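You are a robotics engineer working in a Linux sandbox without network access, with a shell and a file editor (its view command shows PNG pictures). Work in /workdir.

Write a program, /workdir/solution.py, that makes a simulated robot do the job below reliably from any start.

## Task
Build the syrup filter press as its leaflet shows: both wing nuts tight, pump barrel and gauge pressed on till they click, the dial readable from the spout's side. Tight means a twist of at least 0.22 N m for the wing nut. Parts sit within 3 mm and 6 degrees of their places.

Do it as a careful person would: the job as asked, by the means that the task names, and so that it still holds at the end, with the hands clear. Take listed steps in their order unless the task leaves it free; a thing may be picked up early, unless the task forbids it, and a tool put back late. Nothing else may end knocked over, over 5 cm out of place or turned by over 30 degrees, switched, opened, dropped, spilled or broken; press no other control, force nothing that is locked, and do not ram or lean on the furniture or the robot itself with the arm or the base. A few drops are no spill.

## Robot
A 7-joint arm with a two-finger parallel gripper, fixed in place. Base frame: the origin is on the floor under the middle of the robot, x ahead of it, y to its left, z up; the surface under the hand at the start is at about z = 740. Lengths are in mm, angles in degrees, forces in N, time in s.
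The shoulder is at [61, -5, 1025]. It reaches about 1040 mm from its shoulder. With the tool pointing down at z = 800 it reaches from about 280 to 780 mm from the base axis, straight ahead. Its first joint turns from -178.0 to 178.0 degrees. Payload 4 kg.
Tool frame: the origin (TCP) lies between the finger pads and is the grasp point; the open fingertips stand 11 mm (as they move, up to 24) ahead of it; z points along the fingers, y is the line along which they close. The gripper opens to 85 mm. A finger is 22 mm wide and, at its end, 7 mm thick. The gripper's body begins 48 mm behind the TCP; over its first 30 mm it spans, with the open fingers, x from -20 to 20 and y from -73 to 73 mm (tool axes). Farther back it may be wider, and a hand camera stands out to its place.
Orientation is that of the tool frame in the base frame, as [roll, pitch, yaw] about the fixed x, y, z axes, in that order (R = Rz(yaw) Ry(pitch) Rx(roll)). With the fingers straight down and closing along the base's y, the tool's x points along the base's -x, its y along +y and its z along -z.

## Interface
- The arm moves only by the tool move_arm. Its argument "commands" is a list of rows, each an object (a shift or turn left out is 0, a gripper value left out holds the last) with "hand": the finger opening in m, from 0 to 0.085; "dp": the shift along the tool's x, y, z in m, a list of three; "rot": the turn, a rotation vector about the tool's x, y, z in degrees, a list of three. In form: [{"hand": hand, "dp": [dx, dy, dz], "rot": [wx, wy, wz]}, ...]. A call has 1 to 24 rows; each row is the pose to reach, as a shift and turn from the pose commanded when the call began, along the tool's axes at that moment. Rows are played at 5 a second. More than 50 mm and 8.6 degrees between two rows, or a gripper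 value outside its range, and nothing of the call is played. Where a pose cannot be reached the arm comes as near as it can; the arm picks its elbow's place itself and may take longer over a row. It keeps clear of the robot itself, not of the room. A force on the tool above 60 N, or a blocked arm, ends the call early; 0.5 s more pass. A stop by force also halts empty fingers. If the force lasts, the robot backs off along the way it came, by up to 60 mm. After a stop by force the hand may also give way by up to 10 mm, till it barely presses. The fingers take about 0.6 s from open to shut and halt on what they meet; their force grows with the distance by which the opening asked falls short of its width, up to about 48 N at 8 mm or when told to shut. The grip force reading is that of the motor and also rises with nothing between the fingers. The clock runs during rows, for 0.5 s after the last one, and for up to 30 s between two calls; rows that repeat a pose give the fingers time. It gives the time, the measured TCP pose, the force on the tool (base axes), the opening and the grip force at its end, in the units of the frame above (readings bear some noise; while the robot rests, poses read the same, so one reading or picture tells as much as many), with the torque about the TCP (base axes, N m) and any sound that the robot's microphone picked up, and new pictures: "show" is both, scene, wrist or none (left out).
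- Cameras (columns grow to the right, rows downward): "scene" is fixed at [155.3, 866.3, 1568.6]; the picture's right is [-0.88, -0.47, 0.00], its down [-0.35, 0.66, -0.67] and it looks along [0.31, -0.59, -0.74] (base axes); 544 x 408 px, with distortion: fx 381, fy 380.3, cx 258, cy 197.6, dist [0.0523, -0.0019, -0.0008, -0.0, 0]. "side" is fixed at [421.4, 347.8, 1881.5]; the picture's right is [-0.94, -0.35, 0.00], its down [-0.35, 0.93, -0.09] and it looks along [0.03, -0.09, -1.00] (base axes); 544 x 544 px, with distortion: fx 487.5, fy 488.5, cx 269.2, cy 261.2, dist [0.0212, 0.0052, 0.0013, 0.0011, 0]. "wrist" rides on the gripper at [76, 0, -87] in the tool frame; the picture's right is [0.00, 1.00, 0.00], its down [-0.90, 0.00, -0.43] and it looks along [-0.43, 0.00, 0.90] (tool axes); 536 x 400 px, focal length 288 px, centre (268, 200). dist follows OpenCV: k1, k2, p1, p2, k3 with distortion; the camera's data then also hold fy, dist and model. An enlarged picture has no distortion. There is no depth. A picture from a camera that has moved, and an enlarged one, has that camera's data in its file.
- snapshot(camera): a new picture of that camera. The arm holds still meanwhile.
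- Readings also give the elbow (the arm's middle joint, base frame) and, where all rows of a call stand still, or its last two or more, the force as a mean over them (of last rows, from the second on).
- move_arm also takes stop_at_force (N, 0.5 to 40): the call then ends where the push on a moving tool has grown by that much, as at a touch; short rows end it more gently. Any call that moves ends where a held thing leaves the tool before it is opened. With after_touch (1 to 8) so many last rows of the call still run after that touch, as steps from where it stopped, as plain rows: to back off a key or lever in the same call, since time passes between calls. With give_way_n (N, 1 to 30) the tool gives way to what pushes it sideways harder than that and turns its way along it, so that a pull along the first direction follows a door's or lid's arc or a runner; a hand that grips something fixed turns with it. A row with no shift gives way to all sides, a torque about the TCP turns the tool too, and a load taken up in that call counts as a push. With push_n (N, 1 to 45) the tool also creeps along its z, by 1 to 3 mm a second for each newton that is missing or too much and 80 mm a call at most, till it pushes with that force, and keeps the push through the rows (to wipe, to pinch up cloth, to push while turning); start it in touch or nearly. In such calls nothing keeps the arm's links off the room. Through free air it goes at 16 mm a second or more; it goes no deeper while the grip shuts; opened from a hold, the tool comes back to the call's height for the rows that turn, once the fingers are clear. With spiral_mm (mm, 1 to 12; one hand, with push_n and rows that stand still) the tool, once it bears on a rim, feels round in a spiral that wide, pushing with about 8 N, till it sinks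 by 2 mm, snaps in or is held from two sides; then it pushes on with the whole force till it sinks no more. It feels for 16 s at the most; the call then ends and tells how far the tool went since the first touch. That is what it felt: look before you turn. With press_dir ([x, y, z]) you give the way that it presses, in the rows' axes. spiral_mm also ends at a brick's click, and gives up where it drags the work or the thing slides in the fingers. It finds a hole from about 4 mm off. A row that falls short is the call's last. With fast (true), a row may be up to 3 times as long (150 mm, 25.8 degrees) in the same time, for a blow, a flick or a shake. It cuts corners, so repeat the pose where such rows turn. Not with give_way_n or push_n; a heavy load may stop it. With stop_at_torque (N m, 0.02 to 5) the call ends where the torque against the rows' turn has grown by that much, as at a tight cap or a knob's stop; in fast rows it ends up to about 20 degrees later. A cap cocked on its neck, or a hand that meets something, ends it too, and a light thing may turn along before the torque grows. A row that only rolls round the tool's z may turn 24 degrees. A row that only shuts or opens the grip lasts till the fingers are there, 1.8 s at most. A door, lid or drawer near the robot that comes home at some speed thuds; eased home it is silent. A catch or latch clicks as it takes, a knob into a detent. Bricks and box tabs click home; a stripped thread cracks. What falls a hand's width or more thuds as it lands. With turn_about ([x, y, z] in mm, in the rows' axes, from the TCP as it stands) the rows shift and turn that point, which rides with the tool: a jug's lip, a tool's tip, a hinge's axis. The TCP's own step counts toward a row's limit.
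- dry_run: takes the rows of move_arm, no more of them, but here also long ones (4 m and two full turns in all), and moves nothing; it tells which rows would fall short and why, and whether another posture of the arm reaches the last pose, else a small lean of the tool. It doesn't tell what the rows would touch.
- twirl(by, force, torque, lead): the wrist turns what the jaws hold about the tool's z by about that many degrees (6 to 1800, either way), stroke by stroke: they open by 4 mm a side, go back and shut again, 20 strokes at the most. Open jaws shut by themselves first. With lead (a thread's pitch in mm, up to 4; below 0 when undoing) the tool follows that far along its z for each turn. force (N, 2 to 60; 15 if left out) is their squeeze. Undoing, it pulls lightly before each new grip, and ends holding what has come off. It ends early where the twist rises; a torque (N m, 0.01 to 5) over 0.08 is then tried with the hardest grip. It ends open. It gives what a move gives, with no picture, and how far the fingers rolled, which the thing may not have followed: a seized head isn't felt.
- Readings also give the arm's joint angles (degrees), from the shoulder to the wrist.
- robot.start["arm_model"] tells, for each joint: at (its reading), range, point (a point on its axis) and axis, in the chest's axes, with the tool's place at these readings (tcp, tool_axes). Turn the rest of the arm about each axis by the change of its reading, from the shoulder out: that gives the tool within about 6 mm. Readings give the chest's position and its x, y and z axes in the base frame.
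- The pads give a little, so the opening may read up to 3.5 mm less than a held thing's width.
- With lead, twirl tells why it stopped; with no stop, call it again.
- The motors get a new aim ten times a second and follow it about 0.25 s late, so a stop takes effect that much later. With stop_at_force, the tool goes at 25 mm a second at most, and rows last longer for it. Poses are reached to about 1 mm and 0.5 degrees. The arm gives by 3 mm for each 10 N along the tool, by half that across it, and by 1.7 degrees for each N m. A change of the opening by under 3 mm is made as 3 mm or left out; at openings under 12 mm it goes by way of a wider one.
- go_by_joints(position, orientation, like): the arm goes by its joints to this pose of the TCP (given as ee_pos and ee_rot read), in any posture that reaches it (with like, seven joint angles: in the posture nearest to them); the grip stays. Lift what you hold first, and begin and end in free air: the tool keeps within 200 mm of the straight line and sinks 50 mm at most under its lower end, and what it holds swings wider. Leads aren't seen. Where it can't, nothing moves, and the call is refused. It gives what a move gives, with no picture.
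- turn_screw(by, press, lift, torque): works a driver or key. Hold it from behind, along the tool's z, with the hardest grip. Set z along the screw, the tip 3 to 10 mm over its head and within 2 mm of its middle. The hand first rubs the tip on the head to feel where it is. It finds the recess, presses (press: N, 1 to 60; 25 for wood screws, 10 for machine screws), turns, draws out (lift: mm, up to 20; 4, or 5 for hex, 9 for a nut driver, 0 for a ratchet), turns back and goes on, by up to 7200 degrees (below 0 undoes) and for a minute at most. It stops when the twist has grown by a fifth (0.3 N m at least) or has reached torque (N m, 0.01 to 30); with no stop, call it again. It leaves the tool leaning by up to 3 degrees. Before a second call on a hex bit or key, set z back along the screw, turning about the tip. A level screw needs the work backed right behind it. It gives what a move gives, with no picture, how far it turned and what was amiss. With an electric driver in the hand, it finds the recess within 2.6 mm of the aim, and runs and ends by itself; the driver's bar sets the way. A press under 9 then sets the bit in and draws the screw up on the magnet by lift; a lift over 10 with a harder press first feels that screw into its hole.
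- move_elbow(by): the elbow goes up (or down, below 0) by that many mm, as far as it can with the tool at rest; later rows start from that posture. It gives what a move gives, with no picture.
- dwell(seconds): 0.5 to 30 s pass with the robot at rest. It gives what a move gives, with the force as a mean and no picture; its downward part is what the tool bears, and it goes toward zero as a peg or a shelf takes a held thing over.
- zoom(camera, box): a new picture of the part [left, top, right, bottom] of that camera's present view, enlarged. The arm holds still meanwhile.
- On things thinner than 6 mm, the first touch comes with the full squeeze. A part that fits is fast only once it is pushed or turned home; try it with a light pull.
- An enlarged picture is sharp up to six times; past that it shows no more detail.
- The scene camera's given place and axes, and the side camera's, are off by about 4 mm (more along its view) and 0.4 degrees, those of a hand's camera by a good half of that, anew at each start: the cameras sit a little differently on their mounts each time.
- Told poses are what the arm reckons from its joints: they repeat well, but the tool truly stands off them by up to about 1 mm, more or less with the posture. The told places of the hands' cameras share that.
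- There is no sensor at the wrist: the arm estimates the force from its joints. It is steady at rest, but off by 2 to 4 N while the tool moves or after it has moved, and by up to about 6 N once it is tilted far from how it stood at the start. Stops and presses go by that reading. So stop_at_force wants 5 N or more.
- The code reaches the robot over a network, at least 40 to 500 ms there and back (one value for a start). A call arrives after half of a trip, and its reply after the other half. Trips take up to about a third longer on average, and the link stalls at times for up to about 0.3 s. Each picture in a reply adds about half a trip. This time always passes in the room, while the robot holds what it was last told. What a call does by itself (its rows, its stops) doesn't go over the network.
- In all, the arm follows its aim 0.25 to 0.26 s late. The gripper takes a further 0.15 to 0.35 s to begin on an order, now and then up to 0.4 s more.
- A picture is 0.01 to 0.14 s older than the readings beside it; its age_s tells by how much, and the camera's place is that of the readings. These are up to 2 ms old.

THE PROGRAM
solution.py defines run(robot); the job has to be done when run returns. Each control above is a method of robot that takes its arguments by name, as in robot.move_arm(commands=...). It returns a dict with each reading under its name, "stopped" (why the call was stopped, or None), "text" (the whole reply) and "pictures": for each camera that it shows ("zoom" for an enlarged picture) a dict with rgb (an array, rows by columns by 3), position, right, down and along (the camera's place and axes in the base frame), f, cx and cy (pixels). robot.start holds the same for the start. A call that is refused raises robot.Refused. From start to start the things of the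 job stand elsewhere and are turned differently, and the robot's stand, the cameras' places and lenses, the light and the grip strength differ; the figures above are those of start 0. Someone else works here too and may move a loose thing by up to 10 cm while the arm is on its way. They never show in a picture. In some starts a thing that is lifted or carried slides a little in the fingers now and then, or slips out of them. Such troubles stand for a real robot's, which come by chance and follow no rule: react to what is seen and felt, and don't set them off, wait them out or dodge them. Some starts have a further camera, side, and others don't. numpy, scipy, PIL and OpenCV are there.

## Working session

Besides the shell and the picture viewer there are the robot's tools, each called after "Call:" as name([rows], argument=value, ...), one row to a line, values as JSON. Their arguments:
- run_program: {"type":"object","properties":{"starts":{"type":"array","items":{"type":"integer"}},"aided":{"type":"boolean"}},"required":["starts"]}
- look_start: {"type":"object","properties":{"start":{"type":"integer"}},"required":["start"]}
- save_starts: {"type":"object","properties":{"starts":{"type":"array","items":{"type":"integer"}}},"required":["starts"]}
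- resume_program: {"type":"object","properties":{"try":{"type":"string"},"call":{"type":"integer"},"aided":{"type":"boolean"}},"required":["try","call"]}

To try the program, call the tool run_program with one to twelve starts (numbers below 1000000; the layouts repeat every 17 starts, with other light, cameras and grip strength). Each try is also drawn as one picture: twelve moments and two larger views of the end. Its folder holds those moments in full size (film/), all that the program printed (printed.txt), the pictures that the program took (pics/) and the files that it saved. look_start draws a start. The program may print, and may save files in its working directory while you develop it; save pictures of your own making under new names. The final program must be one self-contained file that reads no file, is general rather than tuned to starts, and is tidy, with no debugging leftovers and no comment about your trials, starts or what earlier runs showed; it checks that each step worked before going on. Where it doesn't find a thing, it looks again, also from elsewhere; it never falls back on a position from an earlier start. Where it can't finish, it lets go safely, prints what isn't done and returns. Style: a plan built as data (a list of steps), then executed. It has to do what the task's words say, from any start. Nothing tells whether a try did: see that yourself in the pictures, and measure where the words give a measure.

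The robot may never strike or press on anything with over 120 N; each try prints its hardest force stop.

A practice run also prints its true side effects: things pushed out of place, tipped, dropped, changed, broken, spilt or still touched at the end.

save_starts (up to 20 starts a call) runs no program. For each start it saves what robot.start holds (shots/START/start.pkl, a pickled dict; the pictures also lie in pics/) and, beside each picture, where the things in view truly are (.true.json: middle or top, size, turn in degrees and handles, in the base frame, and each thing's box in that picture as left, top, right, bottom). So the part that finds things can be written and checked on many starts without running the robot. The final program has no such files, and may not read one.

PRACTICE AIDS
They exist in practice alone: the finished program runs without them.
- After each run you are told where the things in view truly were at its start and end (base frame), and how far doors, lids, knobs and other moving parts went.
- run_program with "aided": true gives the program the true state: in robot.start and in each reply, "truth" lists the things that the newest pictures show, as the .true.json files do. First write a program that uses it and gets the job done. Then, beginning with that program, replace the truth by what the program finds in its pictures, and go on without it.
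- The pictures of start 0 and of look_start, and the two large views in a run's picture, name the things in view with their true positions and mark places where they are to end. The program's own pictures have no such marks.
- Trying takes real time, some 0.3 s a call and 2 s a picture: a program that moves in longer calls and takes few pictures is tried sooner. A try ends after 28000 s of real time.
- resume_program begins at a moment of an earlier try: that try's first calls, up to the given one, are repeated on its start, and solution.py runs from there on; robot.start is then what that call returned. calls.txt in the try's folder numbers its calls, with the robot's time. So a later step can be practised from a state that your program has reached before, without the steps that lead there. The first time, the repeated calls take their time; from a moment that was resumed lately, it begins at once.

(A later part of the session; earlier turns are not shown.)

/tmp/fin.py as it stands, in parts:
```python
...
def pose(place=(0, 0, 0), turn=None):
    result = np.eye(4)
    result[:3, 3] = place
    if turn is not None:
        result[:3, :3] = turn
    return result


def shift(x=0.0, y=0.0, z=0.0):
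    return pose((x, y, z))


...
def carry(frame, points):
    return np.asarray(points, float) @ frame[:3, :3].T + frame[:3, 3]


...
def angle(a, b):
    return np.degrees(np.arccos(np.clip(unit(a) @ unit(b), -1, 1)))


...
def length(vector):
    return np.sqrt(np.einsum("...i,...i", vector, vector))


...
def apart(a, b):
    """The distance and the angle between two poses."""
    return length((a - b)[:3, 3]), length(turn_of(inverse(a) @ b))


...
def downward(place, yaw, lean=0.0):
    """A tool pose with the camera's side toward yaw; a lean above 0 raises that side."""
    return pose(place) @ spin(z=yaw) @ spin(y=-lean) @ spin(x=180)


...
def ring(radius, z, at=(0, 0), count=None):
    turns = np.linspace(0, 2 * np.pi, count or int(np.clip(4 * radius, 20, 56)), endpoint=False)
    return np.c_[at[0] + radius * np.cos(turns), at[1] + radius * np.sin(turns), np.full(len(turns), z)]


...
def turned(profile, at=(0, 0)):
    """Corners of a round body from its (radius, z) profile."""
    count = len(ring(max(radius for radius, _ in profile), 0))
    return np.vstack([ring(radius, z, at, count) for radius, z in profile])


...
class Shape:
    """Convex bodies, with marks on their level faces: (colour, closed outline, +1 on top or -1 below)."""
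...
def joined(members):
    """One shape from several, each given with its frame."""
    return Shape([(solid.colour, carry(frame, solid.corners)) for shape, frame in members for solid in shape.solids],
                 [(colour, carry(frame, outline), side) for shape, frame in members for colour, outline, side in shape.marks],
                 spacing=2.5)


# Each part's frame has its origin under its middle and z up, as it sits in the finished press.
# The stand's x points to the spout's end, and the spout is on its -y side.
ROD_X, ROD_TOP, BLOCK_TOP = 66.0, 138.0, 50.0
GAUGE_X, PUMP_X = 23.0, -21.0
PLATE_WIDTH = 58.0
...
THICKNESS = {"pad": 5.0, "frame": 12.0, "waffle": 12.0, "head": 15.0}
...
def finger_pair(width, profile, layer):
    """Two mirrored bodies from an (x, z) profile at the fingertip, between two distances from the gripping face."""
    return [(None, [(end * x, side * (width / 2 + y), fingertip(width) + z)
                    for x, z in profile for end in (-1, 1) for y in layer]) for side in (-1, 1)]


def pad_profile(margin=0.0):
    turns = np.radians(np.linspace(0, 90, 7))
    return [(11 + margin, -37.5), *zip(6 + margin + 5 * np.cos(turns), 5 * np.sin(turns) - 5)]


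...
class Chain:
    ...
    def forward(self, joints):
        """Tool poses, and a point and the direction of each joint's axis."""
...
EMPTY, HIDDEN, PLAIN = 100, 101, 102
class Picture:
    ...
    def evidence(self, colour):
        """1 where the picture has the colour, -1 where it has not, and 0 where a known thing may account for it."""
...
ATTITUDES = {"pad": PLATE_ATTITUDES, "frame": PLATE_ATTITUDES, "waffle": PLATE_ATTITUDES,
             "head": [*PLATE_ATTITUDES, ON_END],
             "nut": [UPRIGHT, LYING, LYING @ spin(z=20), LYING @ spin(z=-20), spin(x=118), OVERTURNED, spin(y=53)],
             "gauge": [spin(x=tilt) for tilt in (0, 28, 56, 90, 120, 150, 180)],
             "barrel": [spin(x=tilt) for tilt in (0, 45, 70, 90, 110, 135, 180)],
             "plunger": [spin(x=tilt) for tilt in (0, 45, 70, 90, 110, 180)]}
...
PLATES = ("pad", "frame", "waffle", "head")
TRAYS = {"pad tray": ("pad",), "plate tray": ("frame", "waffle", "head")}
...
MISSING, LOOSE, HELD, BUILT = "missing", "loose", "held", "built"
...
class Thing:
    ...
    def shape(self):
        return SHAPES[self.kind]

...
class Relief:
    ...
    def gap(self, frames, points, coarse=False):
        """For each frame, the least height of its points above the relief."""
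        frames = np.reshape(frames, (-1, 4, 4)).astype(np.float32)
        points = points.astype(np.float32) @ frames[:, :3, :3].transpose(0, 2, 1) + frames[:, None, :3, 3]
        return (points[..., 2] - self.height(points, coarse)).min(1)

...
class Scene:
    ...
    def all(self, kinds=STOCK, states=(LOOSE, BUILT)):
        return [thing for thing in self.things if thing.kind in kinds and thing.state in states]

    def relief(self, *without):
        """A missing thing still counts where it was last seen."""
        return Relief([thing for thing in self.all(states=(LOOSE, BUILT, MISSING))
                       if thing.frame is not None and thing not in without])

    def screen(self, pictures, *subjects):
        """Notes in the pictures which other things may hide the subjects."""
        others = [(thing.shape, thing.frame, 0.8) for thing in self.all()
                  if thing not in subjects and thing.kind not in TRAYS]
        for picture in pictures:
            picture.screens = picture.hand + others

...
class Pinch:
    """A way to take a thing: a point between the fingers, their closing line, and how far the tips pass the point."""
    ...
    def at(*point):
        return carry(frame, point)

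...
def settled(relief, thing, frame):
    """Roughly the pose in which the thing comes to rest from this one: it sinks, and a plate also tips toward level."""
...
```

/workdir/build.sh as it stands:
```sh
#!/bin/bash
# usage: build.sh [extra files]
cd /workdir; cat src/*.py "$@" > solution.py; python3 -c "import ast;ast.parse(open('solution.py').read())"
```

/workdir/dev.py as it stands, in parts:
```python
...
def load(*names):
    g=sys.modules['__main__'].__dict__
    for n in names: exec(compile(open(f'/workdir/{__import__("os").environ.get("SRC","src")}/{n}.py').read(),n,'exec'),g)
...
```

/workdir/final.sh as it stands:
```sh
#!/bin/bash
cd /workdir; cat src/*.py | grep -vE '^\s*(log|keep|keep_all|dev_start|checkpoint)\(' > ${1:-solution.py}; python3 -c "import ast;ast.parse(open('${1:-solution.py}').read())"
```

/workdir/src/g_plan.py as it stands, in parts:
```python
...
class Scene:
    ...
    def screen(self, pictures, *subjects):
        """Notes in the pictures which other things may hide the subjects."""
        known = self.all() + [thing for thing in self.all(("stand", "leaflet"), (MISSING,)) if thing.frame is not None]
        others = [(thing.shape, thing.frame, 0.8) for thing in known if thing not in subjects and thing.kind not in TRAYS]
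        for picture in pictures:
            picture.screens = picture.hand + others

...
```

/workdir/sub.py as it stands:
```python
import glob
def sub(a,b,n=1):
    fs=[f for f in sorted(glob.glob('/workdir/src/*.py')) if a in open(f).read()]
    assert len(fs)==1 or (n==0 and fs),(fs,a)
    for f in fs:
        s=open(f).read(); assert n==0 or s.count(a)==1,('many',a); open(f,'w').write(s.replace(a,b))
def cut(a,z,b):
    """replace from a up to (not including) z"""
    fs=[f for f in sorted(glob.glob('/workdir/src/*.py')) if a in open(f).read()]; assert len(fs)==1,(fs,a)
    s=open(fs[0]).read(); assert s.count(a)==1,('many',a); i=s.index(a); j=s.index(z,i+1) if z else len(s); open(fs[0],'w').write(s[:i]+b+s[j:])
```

```bash
cd /workdir; head -20 runs/024_start79/log.txt | cut -c1-120; grep -h "plate tray\|pad tray" -c runs/024_start79/log.txt; python3 - <<'EOF'
import pickle,glob
for f in sorted(glob.glob('/workdir/runs/023*/cp_11.pkl')):
    st=pickle.load(open(f,'rb')); print(f[18:30],[(k,s) for k,F,s in st['things'] if s=='missing'])
EOF
```

```text
  117 ===== first pad
  119   gone stand 0.41 [405.9 236.2 809.0]
  119 search stand 0.05 [406.0 236.4 739.9] 0.04
  119 search pad 0.91 [405.0 235.8 795.9] 1.62
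  119 search stand 0.37 [406.1 236.6 739.7] 0.02
  123 search pad 0.79 [405.8 236.0 790.8] 0.33 k1 k2
  123   tray 0.45 [0.5 -2.0 -0.2]
  123 sits first pad [-0.3 -0.6 0.8] 0.34 0.33
  123 CHECKPOINT 1 call 67 cpu 6
  123 ===== first frame
  134 search frame 0.55 [528.9 -218.6 749.7] 7.81 k3 k4
  134   tray 0.45 [-0.4 0.5 0.1]
  134 sits first frame [122.8 -455.2 -45.3] 18.06 7.81
  134 grip frame 58.00 True slant 6.08 [-14.1 0.0 16.4]
  143 measure frame 0.74 [-0.1 -0.1 0.2] [0.1 0.3 0.1] k5
  143 grip frame 58.00 True slant 6.29 [-14.1 -0.0 16.4]
  145 measure frame 0.88 [0.0 0.2 -0.3] [-0.1 0.1 0.1] k6
  150 at grip None [0.3 -0.1 1.1] [0.7 -0.4 -0.4] room 0.77
  152 gripped 58.00 56.50 [0.9 -0.4 -0.3]
  153 held frame 0.86 [-0.3 -0.2 -0.2] [0.7 -0.7 0.1] k7
0
start63/cp_1 []
start64/cp_1 []
start65/cp_1 []
start66/cp_1 []
start67/cp_1 []
start70/cp_1 []
start73/cp_1 []
start74/cp_1 []
start75/cp_1 []
```

```bash
cd /workdir; cat src/a_base.py; sed -n 1,139p src/b_shapes.py; sed -n 216,260p src/b_shapes.py; cat src/c_kin.py; ./final.sh /tmp/fin.py; awk 'length>125{print FILENAME": "FNR": "length}' /tmp/fin.py
```

```text
"""Builds the syrup filter press: finds the parts with the hand camera, then works through PLAN."""
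from dataclasses import dataclass, field
from functools import cache

import cv2
import numpy as np
from scipy.spatial import ConvexHull, KDTree
from scipy.spatial.transform import Rotation

# Lengths are in mm and angles in degrees. A pose is a 4 x 4 matrix in the base frame.

UP = np.array([0.0, 0.0, 1.0])
TABLE = 740.0


class Trouble(Exception):
    """A step did not work out; it may be tried again."""


# ---------------------------------------------------------------- poses

def pose(place=(0, 0, 0), turn=None):
    result = np.eye(4)
    result[:3, 3] = place
    if turn is not None:
        result[:3, :3] = turn
    return result


def shift(x=0.0, y=0.0, z=0.0):
    return pose((x, y, z))


def spin(x=0.0, y=0.0, z=0.0):
    """A turn by a rotation vector."""
    return pose(turn=Rotation.from_rotvec([x, y, z], degrees=True).as_matrix())


def inverse(frame):
    return pose(-frame[:3, :3].T @ frame[:3, 3], frame[:3, :3].T)


def carry(frame, points):
    return np.asarray(points, float) @ frame[:3, :3].T + frame[:3, 3]


def turn_of(frame):
    return Rotation.from_matrix(frame[:3, :3]).as_rotvec(degrees=True)


def heading(vector):
    return np.degrees(np.arctan2(vector[1], vector[0]))


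def angle(a, b):
    return np.degrees(np.arccos(np.clip(unit(a) @ unit(b), -1, 1)))


def wrap(degrees):
    return (degrees + 180) % 360 - 180


def length(vector):
    return np.sqrt(np.einsum("...i,...i", vector, vector))


def unit(vector):
    return np.asarray(vector, float) / np.maximum(length(vector), 1e-9)[..., None]


def between(a, b, share):
    """The pose at that share of the way from a to b."""
    turn = spin(*share * turn_of(inverse(a) @ b))
    return pose(a[:3, 3] + share * (b[:3, 3] - a[:3, 3]), (a @ turn)[:3, :3])


def apart(a, b):
    """The distance and the angle between two poses."""
    return length((a - b)[:3, 3]), length(turn_of(inverse(a) @ b))


def levelled(frame):
    return pose(frame[:3, 3]) @ spin(z=heading(frame[:3, 0]))


def downward(place, yaw, lean=0.0):
    """A tool pose with the camera's side toward yaw; a lean above 0 raises that side."""
    return pose(place) @ spin(z=yaw) @ spin(y=-lean) @ spin(x=180)


MAP_CORNER, MAP_SIZE = np.array([-300, -800]), (1400, 1900)


def cells(points):
    """Where points lie in a map of the table with one cell for each square millimetre."""
    return np.clip(np.rint(points[..., :2]).astype(np.int32) - MAP_CORNER, 0, np.array(MAP_SIZE) - 1)


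# ---------------------------------------------------------------- shapes

def ring(radius, z, at=(0, 0), count=None):
    turns = np.linspace(0, 2 * np.pi, count or int(np.clip(4 * radius, 20, 56)), endpoint=False)
    return np.c_[at[0] + radius * np.cos(turns), at[1] + radius * np.sin(turns), np.full(len(turns), z)]


def block(xs, ys, zs):
    return np.array([(x, y, z) for x in xs for y in ys for z in zs], float)


def turned(profile, at=(0, 0)):
    """Corners of a round body from its (radius, z) profile."""
    count = len(ring(max(radius for radius, _ in profile), 0))
    return np.vstack([ring(radius, z, at, count) for radius, z in profile])


def rounded(corners, radius):
    """Corners of a body that is grown by the radius all round."""
    ball = np.vstack([ring(radius * np.cos(turn), radius * np.sin(turn), count=12) for turn in np.radians(range(-90, 91, 30))])
    points = (corners[:, None] + ball).reshape(-1, 3)
    return points[ConvexHull(points).vertices]


def spread_along(a, b, spacing):
    count = max(1, round(length(b - a) / spacing))
    return a + (np.arange(count)[:, None] + 0.5) / count * (b - a)


class Solid:
    """A convex body of one colour."""

    def __init__(self, colour, corners):
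        self.colour, self.corners = colour, np.asarray(corners, float)
        self.hull = ConvexHull(self.corners)
        self.planes = np.unique(self.hull.equations.round(4), axis=0)
        self.hull_points = np.vstack([self.corners, self.scatter(int(self.hull.area / 1000) + 1)[0]])

    def edges(self, spacing):
        """Rows of: a point on an edge, the edge's direction, and the normals of its two faces."""
        normals = self.hull.equations[:, :3]
        for face, (corners, neighbours) in enumerate(zip(self.hull.simplices, self.hull.neighbors)):
            for opposite, other in enumerate(neighbours):
                if other > face and normals[face] @ normals[other] < 0.99999:
                    a, b = self.corners[np.delete(corners, opposite)]
                    for point in spread_along(a, b, spacing):
                        yield np.r_[point, unit(b - a), normals[face], normals[other]]

    def skin(self, spacing):
        """Points all over the surface."""
        found = []
        for a, b, c in self.corners[self.hull.simplices]:
            count = int(max(length(b - a), length(c - a), length(c - b)) / spacing) + 1
            u, v = np.mgrid[:count + 1, :count + 1].reshape(2, -1, 1) / count
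            found.append((a + u * (b - a) + v * (c - a))[(u + v)[:, 0] < 1.001])
        found = np.vstack(found)
        return found[np.unique(np.round(found / spacing * 1.5), axis=0, return_index=True)[1]]

    def scatter(self, count):
        """Evenly scattered points on the surface, and their normals."""
        a, b, c = self.corners[self.hull.simplices.T]
        areas = np.cumsum(length(np.cross(b - a, c - a)))
        faces = np.searchsorted(areas, (np.arange(count) + 0.5) / count * areas[-1])
        u, v = (np.arange(count) * np.array([[0.7549], [0.5698]]) % 1)[..., None]
        points = a[faces] + np.sqrt(u) * ((1 - v) * (b - a)[faces] + v * (c - a)[faces])
        return points, self.hull.equations[faces, :3]

    def hides(self, eye, points, slack):
        """Which of the points lie behind this body (grown by slack) as seen from the eye."""
        start = self.planes[:, :3] @ eye + self.planes[:, 3] - slack
        rate = (points - eye) @ self.planes[:, :3].T + 1e-9
        crossing = -start / rate
        enter = np.where(rate < 0, crossing, 0).max(1)
        return enter < np.where(rate > 0, crossing, 1).min(1).clip(max=1)

    def tops(self, frame, places):
        """The height of this body's top over each place, or 0 beside it."""
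        planes = self.planes @ inverse(frame)
        rise = planes[:, 2] + 1e-7
        levels = -(places @ planes[:, :2].T + planes[:, 3]) / rise
        top = levels[..., rise > 0].min(-1)
        return np.where(top >= levels[..., rise < 0].max(-1), top, 0)


class Shape:
    """Convex bodies, with marks on their level faces: (colour, closed outline, +1 on top or -1 below)."""

    def __init__(self, solids, marks=(), spacing=1.5):
        self.solids, self.marks = [Solid(*solid) for solid in solids], marks
        rows = [row for solid in self.solids for row in solid.edges(spacing)]
        for _, outline, side in marks:
            for a, b in zip(outline, np.roll(outline, 1, 0)):
                rows += [np.r_[point, unit(b - a), side * UP, side * UP] for point in spread_along(a, b, spacing)]
        self.edges = np.array(rows).reshape(-1, 4, 3)
        facing = (self.edges[:, 2] * self.edges[:, 3]).sum(1)
        self.sharp = (facing < 0.85) | (facing > 0.999999)
        self.corners = np.vstack([solid.corners for solid in self.solids])
        self.unlike_wood = any(solid.colour not in (None, "wood", "brass", "steel") for solid in self.solids)
        self.middle = (self.corners.min(0) + self.corners.max(0)) / 2
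        self.radius = length(self.corners - self.middle).max()

    @cache
    def skin(self, spacing):
        return np.vstack([solid.skin(spacing) for solid in self.solids])

    @cache
    def patches(self):
        """For each colour: points on the faces of that colour, and their normals scaled by the area around them."""
        found, total = {}, sum(solid.hull.area for solid in self.solids)
        for solid in self.solids:
            count = int(60 + (400 + self.radius ** 2 / 25) * solid.hull.area / total)
            points, normals = solid.scatter(count)
            colours = np.full(count, solid.colour)
            for colour, outline, side in self.marks:
                rim = ConvexHull(outline[:, :2]).equations
                inside = (points[:, :2] @ rim[:, :2].T + rim[:, 2]).max(1) < 0
                colours = np.where(inside & (np.abs(points[:, 2] - outline[0, 2]) < 0.01), colour, colours)
            for point, normal, colour in zip(points, normals, colours):
                if colour and not self.hides(point + 0.6 * normal, point[None] + 0.5 * normal, 0)[0]:
                    found.setdefault(str(colour), []).append([point, normal * solid.hull.area / count])
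        return {colour: np.float32(rows).transpose(1, 0, 2) for colour, rows in found.items()}

    def hides(self, eye, points, slack):
        return np.any([solid.hides(eye, points, slack) for solid in self.solids], axis=0)

    def outline(self, eye):
        """Points and directions of the edges that show from the eye, and how plainly: creases less than outlines."""
        points, directions = self.edges[:, 0], self.edges[:, 1]
        faces = np.einsum("nij,nj->ni", self.edges[:, 2:], unit(eye - points))
        shown = (faces.max(1) > 0) & (self.sharp | (faces.min(1) <= 0))
        shown[shown] = ~self.hides(eye, points[shown], -0.15)
        crease = (faces.min(1) > 0) & (np.abs(faces[:, 0] - faces[:, 1]) > 1e-6)
        return points[shown], directions[shown], np.where(crease, 0.4, 1.0)[shown]


def joined(members):
    """One shape from several, each given with its frame."""
def finger_pair(width, profile, layer):
    """Two mirrored bodies from an (x, z) profile at the fingertip, between two distances from the gripping face."""
    return [(None, [(end * x, side * (width / 2 + y), fingertip(width) + z)
                    for x, z in profile for end in (-1, 1) for y in layer]) for side in (-1, 1)]


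def pad_profile(margin=0.0):
    turns = np.radians(np.linspace(0, 90, 7))
    return [(11 + margin, -37.5), *zip(6 + margin + 5 * np.cos(turns), 5 * np.sin(turns) - 5)]


def finger_pads(width):
    """The two finger pads, rubber and backing, in the tool frame."""
    return Shape(finger_pair(width, pad_profile(), (0, 1.5)) + finger_pair(width, pad_profile(), (1.5, 6.6)), spacing=1.0)


@cache
def fingers(width, stroke=0.0, margin=0.0):
    """The room that the fingers need to close to this width from stroke further out, with a margin sideways."""
    return Shape(finger_pair(width, pad_profile(margin), (0, stroke / 2 + 7 + margin))
                 + finger_pair(width, [(8 + margin, -38), (8 + margin, -7)], (0, stroke / 2 + 14 + margin)), spacing=50)


@cache
def hand(width, near=False):
    """Behind the fingers: their links and the gripper's body, and unless near is set, the camera and the wrist."""
    half, tip = width / 2, fingertip(width)
    links = [(half, tip - 38), (half + 15, tip - 33), (half + 32, tip - 45), (64 + width / 8.5, tip - 82),
             (64 + width / 8.5, -100), (10, -100), (10, -70)]
    bodies = [[(x, side * y, z) for x in (-19.5, 19.5) for y, z in links] for side in (-1, 1)]
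    bodies += [block((-20, 20), (-45, 45), (-100, -53 if near else -48)), turned([(38, -135), (38, -97)]),
               block((-57, -20), (-20, 20), (-114, -77)), block((63, 101), (-15, 15), (-135, -75)),
               block((0, 80), (-47, 47), (-162, -133)), turned([(46, -360), (46, -135)])]
    return Shape([(None, corners) for corners in (bodies[:3] if near else bodies)], spacing=50)


# ---------------------------------------------------------------- the arm's joints

class Chain:
    """Forward and inverse kinematics from the robot's arm model, for many poses at once."""

    def __init__(self, start):
        model = start["arm_model"]
        chest = pose(start["chest position"], np.transpose(start["chest axes"]))
        self.at = np.array(model["at"])
        self.low, self.high = np.transpose(model["range"])
        self.low[5] = 0.0  # the wrist always bends the same way
        self.points = carry(chest, model["point"])
        self.axes = unit(np.array(model["axis"]) @ chest[:3, :3].T)
        self.tool = chest @ pose(model["tcp"], Rotation.from_matrix(np.transpose(model["tool_axes"])).as_matrix())
        self.foot = self.points[0] * [1, 1, 0]

    def forward(self, joints):
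        """Tool poses, and a point and the direction of each joint's axis."""
        joints = np.atleast_2d(joints)
        frames = np.tile(np.eye(4), (len(joints), 1, 1))
        step = frames.copy()
        points, axes = [], []
        for point, axis, turn in zip(self.points, self.axes, np.radians(joints - self.at).T):
            points.append(frames[:, :3, :3] @ point + frames[:, :3, 3])
            axes.append(frames[:, :3, :3] @ axis)
            step[:, :3, :3] = Rotation.from_rotvec(turn[:, None] * axis).as_matrix()
            step[:, :3, 3] = point - step[:, :3, :3] @ point
            frames = frames @ step
        return frames @ self.tool, np.stack(points, 1), np.stack(axes, 1)

    def solve(self, tools, swivel=0.0):
        """Joint angles with the third joint at swivel, and how far each set is from its limits."""
        tools = np.reshape(tools, (-1, 4, 4))
        wrists = tools[:, :3, 3] - 310 * tools[:, :3, 2] - self.foot
        bearing = np.degrees(np.arctan2(wrists[:, 1], wrists[:, 0]))
        joints = np.tile([0.0, 35, swivel, 85, 0, 60, 0], (len(tools), 1))
        joints[:, 0] = bearing + 0.7 * swivel
        joints[:, 6] = np.degrees(np.arctan2(tools[:, 1, 1], tools[:, 0, 1])) + 90 - bearing
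        free = [0, 1, 3, 4, 5, 6]
        for _ in range(40):
            reached, points, axes = self.forward(joints)
            turn = Rotation.from_matrix(tools[:, :3, :3] @ reached[:, :3, :3].transpose(0, 2, 1)).as_rotvec()
            miss = np.hstack([(tools - reached)[:, :3, 3] / 300, turn])
            if np.abs(miss).max() < 2e-4:
                break
            levers = np.cross(axes, reached[:, None, :3, 3] - points) / 300
            slopes = np.concatenate([levers, axes], 2)[:, free]
            normal = slopes @ slopes.transpose(0, 2, 1) + 1e-3 * np.eye(6)
            step = np.degrees(np.linalg.solve(normal, slopes @ miss[..., None])[..., 0])
            joints[:, free] += step / np.maximum(1, np.abs(step).max(1, keepdims=True) / 25)
            joints[:, 3] = np.maximum(joints[:, 3], 3)
            flipped = joints[:, 5] < 0
            joints[flipped, 4:] = joints[flipped, 4:] * [1, -1, 1] + [180, 0, 180]
        joints = wrap(joints)
        margin = np.minimum(joints - self.low, self.high - joints).min(1)
        return joints, np.where(length(miss) < 0.005, margin, -99.0)
/tmp/fin.py: 118: 127
/tmp/fin.py: 237: 126
/tmp/fin.py: 1168: 126
/tmp/fin.py: 1443: 129
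/tmp/fin.py: 1610: 127
```

```bash
cd /workdir; awk 'length>120{print FNR": "$0}' /tmp/fin.py
```

```text
118:     ball = np.vstack([ring(radius * np.cos(turn), radius * np.sin(turn), count=12) for turn in np.radians(range(-90, 91, 30))])
237:                  [(colour, carry(frame, outline), side) for shape, frame in members for colour, outline, side in shape.marks],
286:                     *[(None, turned([(4, BLOCK_TOP), (4, ROD_TOP - 1.5), (3, ROD_TOP)], (x, 0))) for x in (-ROD_X, ROD_X)],
325:     return Shape(finger_pair(width, pad_profile(), (0, 1.5)) + finger_pair(width, pad_profile(), (1.5, 6.6)), spacing=1.0)
476:         others = [(carry(place, solid.hull_points), HIDDEN) for other, place, _ in self.screens for solid in other.solids]
520:     """Across each visible edge point: the point, the way across, the strength of the edges met, and the most to expect."""
616:     """The share of the shape's pixels that have the right colour, that of bare wood around it, and the former's number."""
723:                 values = cv2.remap(self.evidence[picture, colour], column + scale * x, row + scale * y, cv2.INTER_LINEAR)
803:         return pose(self.reading["ee_pos"], Rotation.from_euler("xyz", self.reading["ee_rot"], degrees=True).as_matrix())
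996:         others = [(thing.shape, thing.frame, 0.8) for thing in known if thing not in subjects and thing.kind not in TRAYS]
1091:         """A few level places with room around them; for a part that can roll, rather close by and within a tray's walls."""
1168:         ways = [Pinch(at(along, 0, THICKNESS[thing.kind] / 2), y, PLATE_WIDTH, depths, abs(along) / 12, leans=Pinch.leans[:9])
1392:             if last is not None and relief.gap(arm.chain.forward(np.linspace(first, last, 60))[0], body, True).min() > 10:
1407:         return sorted((tools[costs.argmin()] @ shift(y=side) for side in sides), key=lambda tool: apart(tool, arm.tool)[0])
1443:         views = [downward(thing.middle, yaw, lean) @ shift(z=-distance - extra) for yaw, lean, extra in zip(yaws, leans, extras)]
1582:             thing.frame = settled(relief, thing, pose(max(0, (arm.tool - path[0])[:3, 3] @ way - 6) * way) @ thing.frame)
1605:         """A pose for the held thing at a free spot, upright and handy if that can be done; or else where it came from."""
1610:                 again = any(apart(goal, origin)[0] < 35 and angle(goal[:3, 2], origin[:3, 2]) < 40 for origin in thing.origins)
1704:             spare = [thing for thing in self.scene.things if thing.kind == step.part and thing not in self.parts.values()]
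1718:         return (thing.tilt if thing.kind in PLATES else -thing.tilt) - length(thing.middle - self.scene.stand.middle) / 200
```

```bash
cd /workdir; cat > /tmp/e.py <<'EOF'
import sys; sys.path.insert(0,'/workdir')
from sub import *
sub('''    ball = np.vstack([ring(radius * np.cos(turn), radius * np.sin(turn), count=12) for turn in np.radians(range(-90, 91, 30))])
''','''    latitudes = np.radians(range(-90, 91, 30))
    ball = np.vstack([ring(radius * np.cos(latitude), radius * np.sin(latitude), count=12) for latitude in latitudes])
''')
cut('''    return Shape([(solid.colour, carry(frame, solid.corners)) for shape, frame in members''','''

# Each part's frame''','''    solids = [(solid.colour, carry(frame, solid.corners)) for shape, frame in members for solid in shape.solids]
    marks = [(colour, carry(frame, outline), side) for shape, frame in members for colour, outline, side in shape.marks]
    return Shape(solids, marks, spacing=2.5)
''')
sub('''                    *[(None, turned([(4, BLOCK_TOP), (4, ROD_TOP - 1.5), (3, ROD_TOP)], (x, 0))) for x in (-ROD_X, ROD_X)],''',
'''                    *[(None, turned([(4, BLOCK_TOP), (4, ROD_TOP - 1.5), (3, ROD_TOP)], (x, 0)))
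                      for x in (-ROD_X, ROD_X)],''')
sub('''    return Shape(finger_pair(width, pad_profile(), (0, 1.5)) + finger_pair(width, pad_profile(), (1.5, 6.6)), spacing=1.0)''',
'''    rubber, backing = (finger_pair(width, pad_profile(), layer) for layer in ((0, 1.5), (1.5, 6.6)))
    return Shape(rubber + backing, spacing=1.0)''')
sub('''        others = [(carry(place, solid.hull_points), HIDDEN) for other, place, _ in self.screens for solid in other.solids]''',
'''        others = [(carry(place, solid.hull_points), HIDDEN)
                  for other, place, _ in self.screens for solid in other.solids]''')
sub('''"""Across each visible edge point: the point, the way across, the strength of the edges met, and the most to expect."""''',
'''"""For each visible edge point: the point, the way across, the strength of the edges met, and the most to expect."""''')
sub('''"""The share of the shape's pixels that have the right colour, that of bare wood around it, and the former's number."""''',
'''"""The share of the shape's pixels in the right colour, that of bare wood around it, and the former's number."""''')
sub('''                values = cv2.remap(self.evidence[picture, colour], column + scale * x, row + scale * y, cv2.INTER_LINEAR)
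''','''                evidence = self.evidence[picture, colour]
                values = cv2.remap(evidence, column + scale * x, row + scale * y, cv2.INTER_LINEAR)
''')
sub('''        return pose(self.reading["ee_pos"], Rotation.from_euler("xyz", self.reading["ee_rot"], degrees=True).as_matrix())''',
'''        turn = Rotation.from_euler("xyz", self.reading["ee_rot"], degrees=True)
        return pose(self.reading["ee_pos"], turn.as_matrix())''')
sub('''        known = self.all() + [thing for thing in self.all(("stand", "leaflet"), (MISSING,)) if thing.frame is not None]
        others = [(thing.shape, thing.frame, 0.8) for thing in known if thing not in subjects and thing.kind not in TRAYS]
''','''        known = self.all(ATTITUDES) + self.all(("stand", "leaflet"), (LOOSE, MISSING))
        others = [(thing.shape, thing.frame, 0.8) for thing in known if thing.frame is not None and thing not in subjects]
''')
sub('''others = [(thing.shape, thing.frame, 0.8) for thing in known if thing.frame is not None and thing not in subjects]''',
'''others = [(thing.shape, thing.frame, 0.8) for thing in known
                  if thing.frame is not None and thing not in subjects]''')
sub('''"""Notes in the pictures which other things may hide the subjects."""''','''"""Notes in the pictures what may hide the subjects; the stand and the leaflet count even when missing."""''')
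sub('''"""A few level places with room around them; for a part that can roll, rather close by and within a tray's walls."""''',
'''"""A few level places with room around them; for a part that can roll, also some within a tray's walls."""''')
sub('''        ways = [Pinch(at(along, 0, THICKNESS[thing.kind] / 2), y, PLATE_WIDTH, depths, abs(along) / 12, leans=Pinch.leans[:9])
                for along in (0, -15, 15, -30, 30, -50, 50)]''','''        ways = [Pinch(at(along, 0, THICKNESS[thing.kind] / 2), y, PLATE_WIDTH, depths, abs(along) / 12,
                      leans=Pinch.leans[:9]) for along in (0, -15, 15, -30, 30, -50, 50)]''')
sub('''            if last is not None and relief.gap(arm.chain.forward(np.linspace(first, last, 60))[0], body, True).min() > 10:
''','''            if last is None:
                continue
            path = arm.chain.forward(np.linspace(first, last, 60))[0]
            if relief.gap(path, body, coarse=True).min() > 10:
''')
sub('''        return sorted((tools[costs.argmin()] @ shift(y=side) for side in sides), key=lambda tool: apart(tool, arm.tool)[0])''',
'''        best = tools[costs.argmin()]
        return sorted((best @ shift(y=side) for side in sides), key=lambda tool: apart(tool, arm.tool)[0])''')
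sub('''        views = [downward(thing.middle, yaw, lean) @ shift(z=-distance - extra) for yaw, lean, extra in zip(yaws, leans, extras)]''',
'''        views = [downward(thing.middle, yaw, lean) @ shift(z=-distance - extra)
                 for yaw, lean, extra in zip(yaws, leans, extras)]''')
sub('''            thing.frame = settled(relief, thing, pose(max(0, (arm.tool - path[0])[:3, 3] @ way - 6) * way) @ thing.frame)''',
'''            pushed = max(0, (arm.tool - path[0])[:3, 3] @ way - 6)
            thing.frame = settled(relief, thing, pose(pushed * way) @ thing.frame)''')
sub('''"""A pose for the held thing at a free spot, upright and handy if that can be done; or else where it came from."""''',
'''"""A pose for the held thing at a free spot, upright and handy if that can be done; or else its last one."""''')
sub('''                again = any(apart(goal, origin)[0] < 35 and angle(goal[:3, 2], origin[:3, 2]) < 40 for origin in thing.origins)''',
'''                again = any(apart(goal, origin)[0] < 35 and angle(goal[:3, 2], origin[:3, 2]) < 40
                            for origin in thing.origins)''')
sub('''            spare = [thing for thing in self.scene.things if thing.kind == step.part and thing not in self.parts.values()]
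            self.parts[step] = max(spare, key=self.urgency)''','''            alike = [thing for thing in self.scene.things if thing.kind == step.part]
            self.parts[step] = max((thing for thing in alike if thing not in self.parts.values()), key=self.urgency)''')
sub('''        return (thing.tilt if thing.kind in PLATES else -thing.tilt) - length(thing.middle - self.scene.stand.middle) / 200''',
'''        distance = length(thing.middle - self.scene.stand.middle)
        return (thing.tilt if thing.kind in PLATES else -thing.tilt) - distance / 200''')
EOF
python3 /tmp/e.py; ./final.sh /tmp/fin.py; awk 'length>120{print FNR": "$0}' /tmp/fin.py; grep -n "def screen" -A9 /tmp/fin.py; export OMP_NUM_THREADS=1; cat t_find.py | head -30; (python3 t_find.py 0 1 3 5 6 7 > /tmp/a.txt 2>&1 & python3 t_find.py 8 9 10 13 14 15 > /tmp/b.txt 2>&1; wait); cut -c1-200 /tmp/a.txt /tmp/b.txt
```

```text
999:    def screen(self, pictures, *subjects):
1000-        """Notes in the pictures what may hide the subjects; the stand and the leaflet count even when missing."""
1001-        known = self.all(ATTITUDES) + self.all(("stand", "leaflet"), (LOOSE, MISSING))
1002-        others = [(thing.shape, thing.frame, 0.8) for thing in known
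1003-                  if thing.frame is not None and thing not in subjects]
1004-        for picture in pictures:
1005-            picture.screens = picture.hand + others
1006-
1007-    def riders(self, thing):
1008-        return self.all(states=(BUILT,)) if thing is self.stand else []
from dev import *
load('a_base','b_shapes','c_kin','d_pic','e_find','g_plan')
D=datasets(); cal=pickle.load(open('cal.pkl','rb'))
NM=dict(NAMES); NM.update({'press plate tray':'plate tray','filter pad tray':'pad tray'})
MER={}
def log(*a):
    if a[0]=='search' and len(a)>3: MER[tuple(a[3][:2].round(2))]=a[2]
def keep(*a): pass
def mk(p,st):
    q=told(p,cal.get(st,np.eye(4))); q.hand=[(fingers(85),p['tool'],1.0),(hand(85,True),p['tool'],2.0)]; q.screens=list(q.hand); return q
def survey(st):
    d=data(D[st]); pics=[mk(p,st) for p in d['pics'] if p['tag']=='survey']
    hue=table_hue(pics)
    for p in pics: p.balance(hue)
    return d,pics,hue
if __name__=='__main__':
  for st in map(int,sys.argv[1:]):
    d,pics,hue=survey(st); out='%d %s'%(st,hue); T0=time.time()
    sc=Scene(); sc.take_stock(pics)
    for t in sc.things:
        k=t.kind
        if t.state==MISSING: out+='\n  %s NONE'%k; continue
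        F=t.frame; m=MER[tuple(F[:2,3].round(2))]
        tr=[u for u in d['truth'] if NM[u['name']]==k]
        if not tr: continue
        u=min(tr,key=lambda u:length(u['centre']-t.middle))
        e=t.middle-u['centre']; ye=wrap(heading(F[:3,0])-u['yaw']); ye=ye if k in('stand','head','pad tray','plate tray','leaflet','barrel') and u['tilt']+(k!='barrel')*90>60 else 0 if k in('gauge','plunger','barrel') else wrap(2*ye)/2
        bad=length(e[:2])>6 or abs(e[2])>6 or abs(ye)>6 or abs(t.tilt-u['tilt'])>6 or m<.25
        if bad or len(sys.argv)==2: out+='\n  %-10s m%.2f d%s yaw %.0f tilt %.0f/%d'%(k,m,(t.middle-u['centre']).round(1),wrap(heading(F[:3,0])-u['yaw']),t.tilt,u['tilt'])
    if len(sys.argv)==2: draw_all(pics[0::2]+pics[1::2],sc.all())
0 [ 0.26 -0.46]
  gauge      m0.52 d[-2.5 -4.   6.5] yaw -159 tilt 25/0
  nut        m0.27 d[ 2.4 -2.4  5.4] yaw 174 tilt 55/0 total 77
1 [ 0.29 -0.56]
  barrel     m0.45 d[ 1.  -0.6  8.5] yaw 1 tilt 92/90
  gauge      m0.53 d[ 1.8 -1.5  6.4] yaw -140 tilt 2/0 total 71
3 [ 0.22 -0.45]
  nut        m0.66 d[-1.6 -2.7  7.8] yaw 1 tilt 93/90 total 68
5 [ 0.24 -0.48]
  pad        m0.67 d[ 4.5  3.2 18.5] yaw -0 tilt 16/0
  waffle     m0.68 d[-1.7 -1.7 -6.3] yaw -0 tilt 2/0
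  nut        m0.42 d[1.3 1.  0.9] yaw -178 tilt 8/0 total 82
6 [ 0.25 -0.5 ]
  pad        m0.69 d[-2.1  0.7  7.3] yaw 0 tilt 5/0 total 88
7 [ 0.26 -0.47]
  pad        m0.80 d[-1.6 -1.4  5.4] yaw -0 tilt 9/0
  waffle     m0.50 d[ -6.5   0.2 -10.9] yaw 0 tilt 8/0
  frame      m0.56 d[-2.8 -1.4 -4.8] yaw 180 tilt 3/10
  gauge      m0.58 d[-3.3 -3.4  1.3] yaw 17 tilt 10/0 total 73
8 [ 0.29 -0.5 ]
  waffle     m0.56 d[ 1.5 -2.2  1.6] yaw -180 tilt 36/0 total 66
9 [ 0.25 -0.49]
  pad        m0.72 d[-3.5 -1.  19.1] yaw -180 tilt 12/0
  waffle     m0.60 d[-3.5  0.2 -9. ] yaw 180 tilt 2/0 total 72
10 [ 0.24 -0.48]
  pad        m0.65 d[-0.7  1.7 -1. ] yaw -0 tilt 22/0
  pad        m0.73 d[0.2 1.9 4.8] yaw 180 tilt 9/0
  pad        m0.74 d[-1.7  1.2  5.6] yaw -0 tilt 10/0
  plunger    m0.62 d[ 1.4  2.7 -6.3] yaw 79 tilt 0/0
  barrel     m0.50 d[2.5 3.  9.8] yaw 0 tilt 89/90
  nut        m0.38 d[ 1.1  0.5 -6.4] yaw 1 tilt 2/0 total 76
13 [ 0.25 -0.49]
  pad        m0.76 d[ 1.5 -0.8  8.1] yaw 180 tilt 2/0
  pad        m0.60 d[ 2.  -0.2  1. ] yaw -0 tilt 19/0
  pad        m0.74 d[ 1.1 -0.3  7. ] yaw 180 tilt 3/0
  pad        m0.68 d[ 2.2  0.1 11.7] yaw -0 tilt 6/0
  gauge      m0.49 d[-2.3  0.9  0.7] yaw 161 tilt 18/0
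  nut        m0.62 d[-0.7 -2.6 11.2] yaw 1 tilt 90/90 total 86
14 [ 0.3  -0.53]
  pad        m0.78 d[ 2.9  3.7 10.2] yaw 0 tilt 3/0
  pad        m0.57 d[4.8 4.6 0.4] yaw -0 tilt 8/0
  pad        m0.58 d[ 3.1  5.7 13.2] yaw -0 tilt 5/0
  barrel     m0.47 d[ 4.4 -0.5  8.9] yaw -1 tilt 85/90
  gauge      m0.50 d[ 0.6  2.7 -1. ] yaw 45 tilt 16/0 total 77
15 [ 0.26 -0.48]
  nut        m0.55 d[-1.6 -2.   7.3] yaw -2 tilt 86/90 total 85
```

```bash
cd /workdir; ./build.sh x_dev.py
```

```text
(no output)
```

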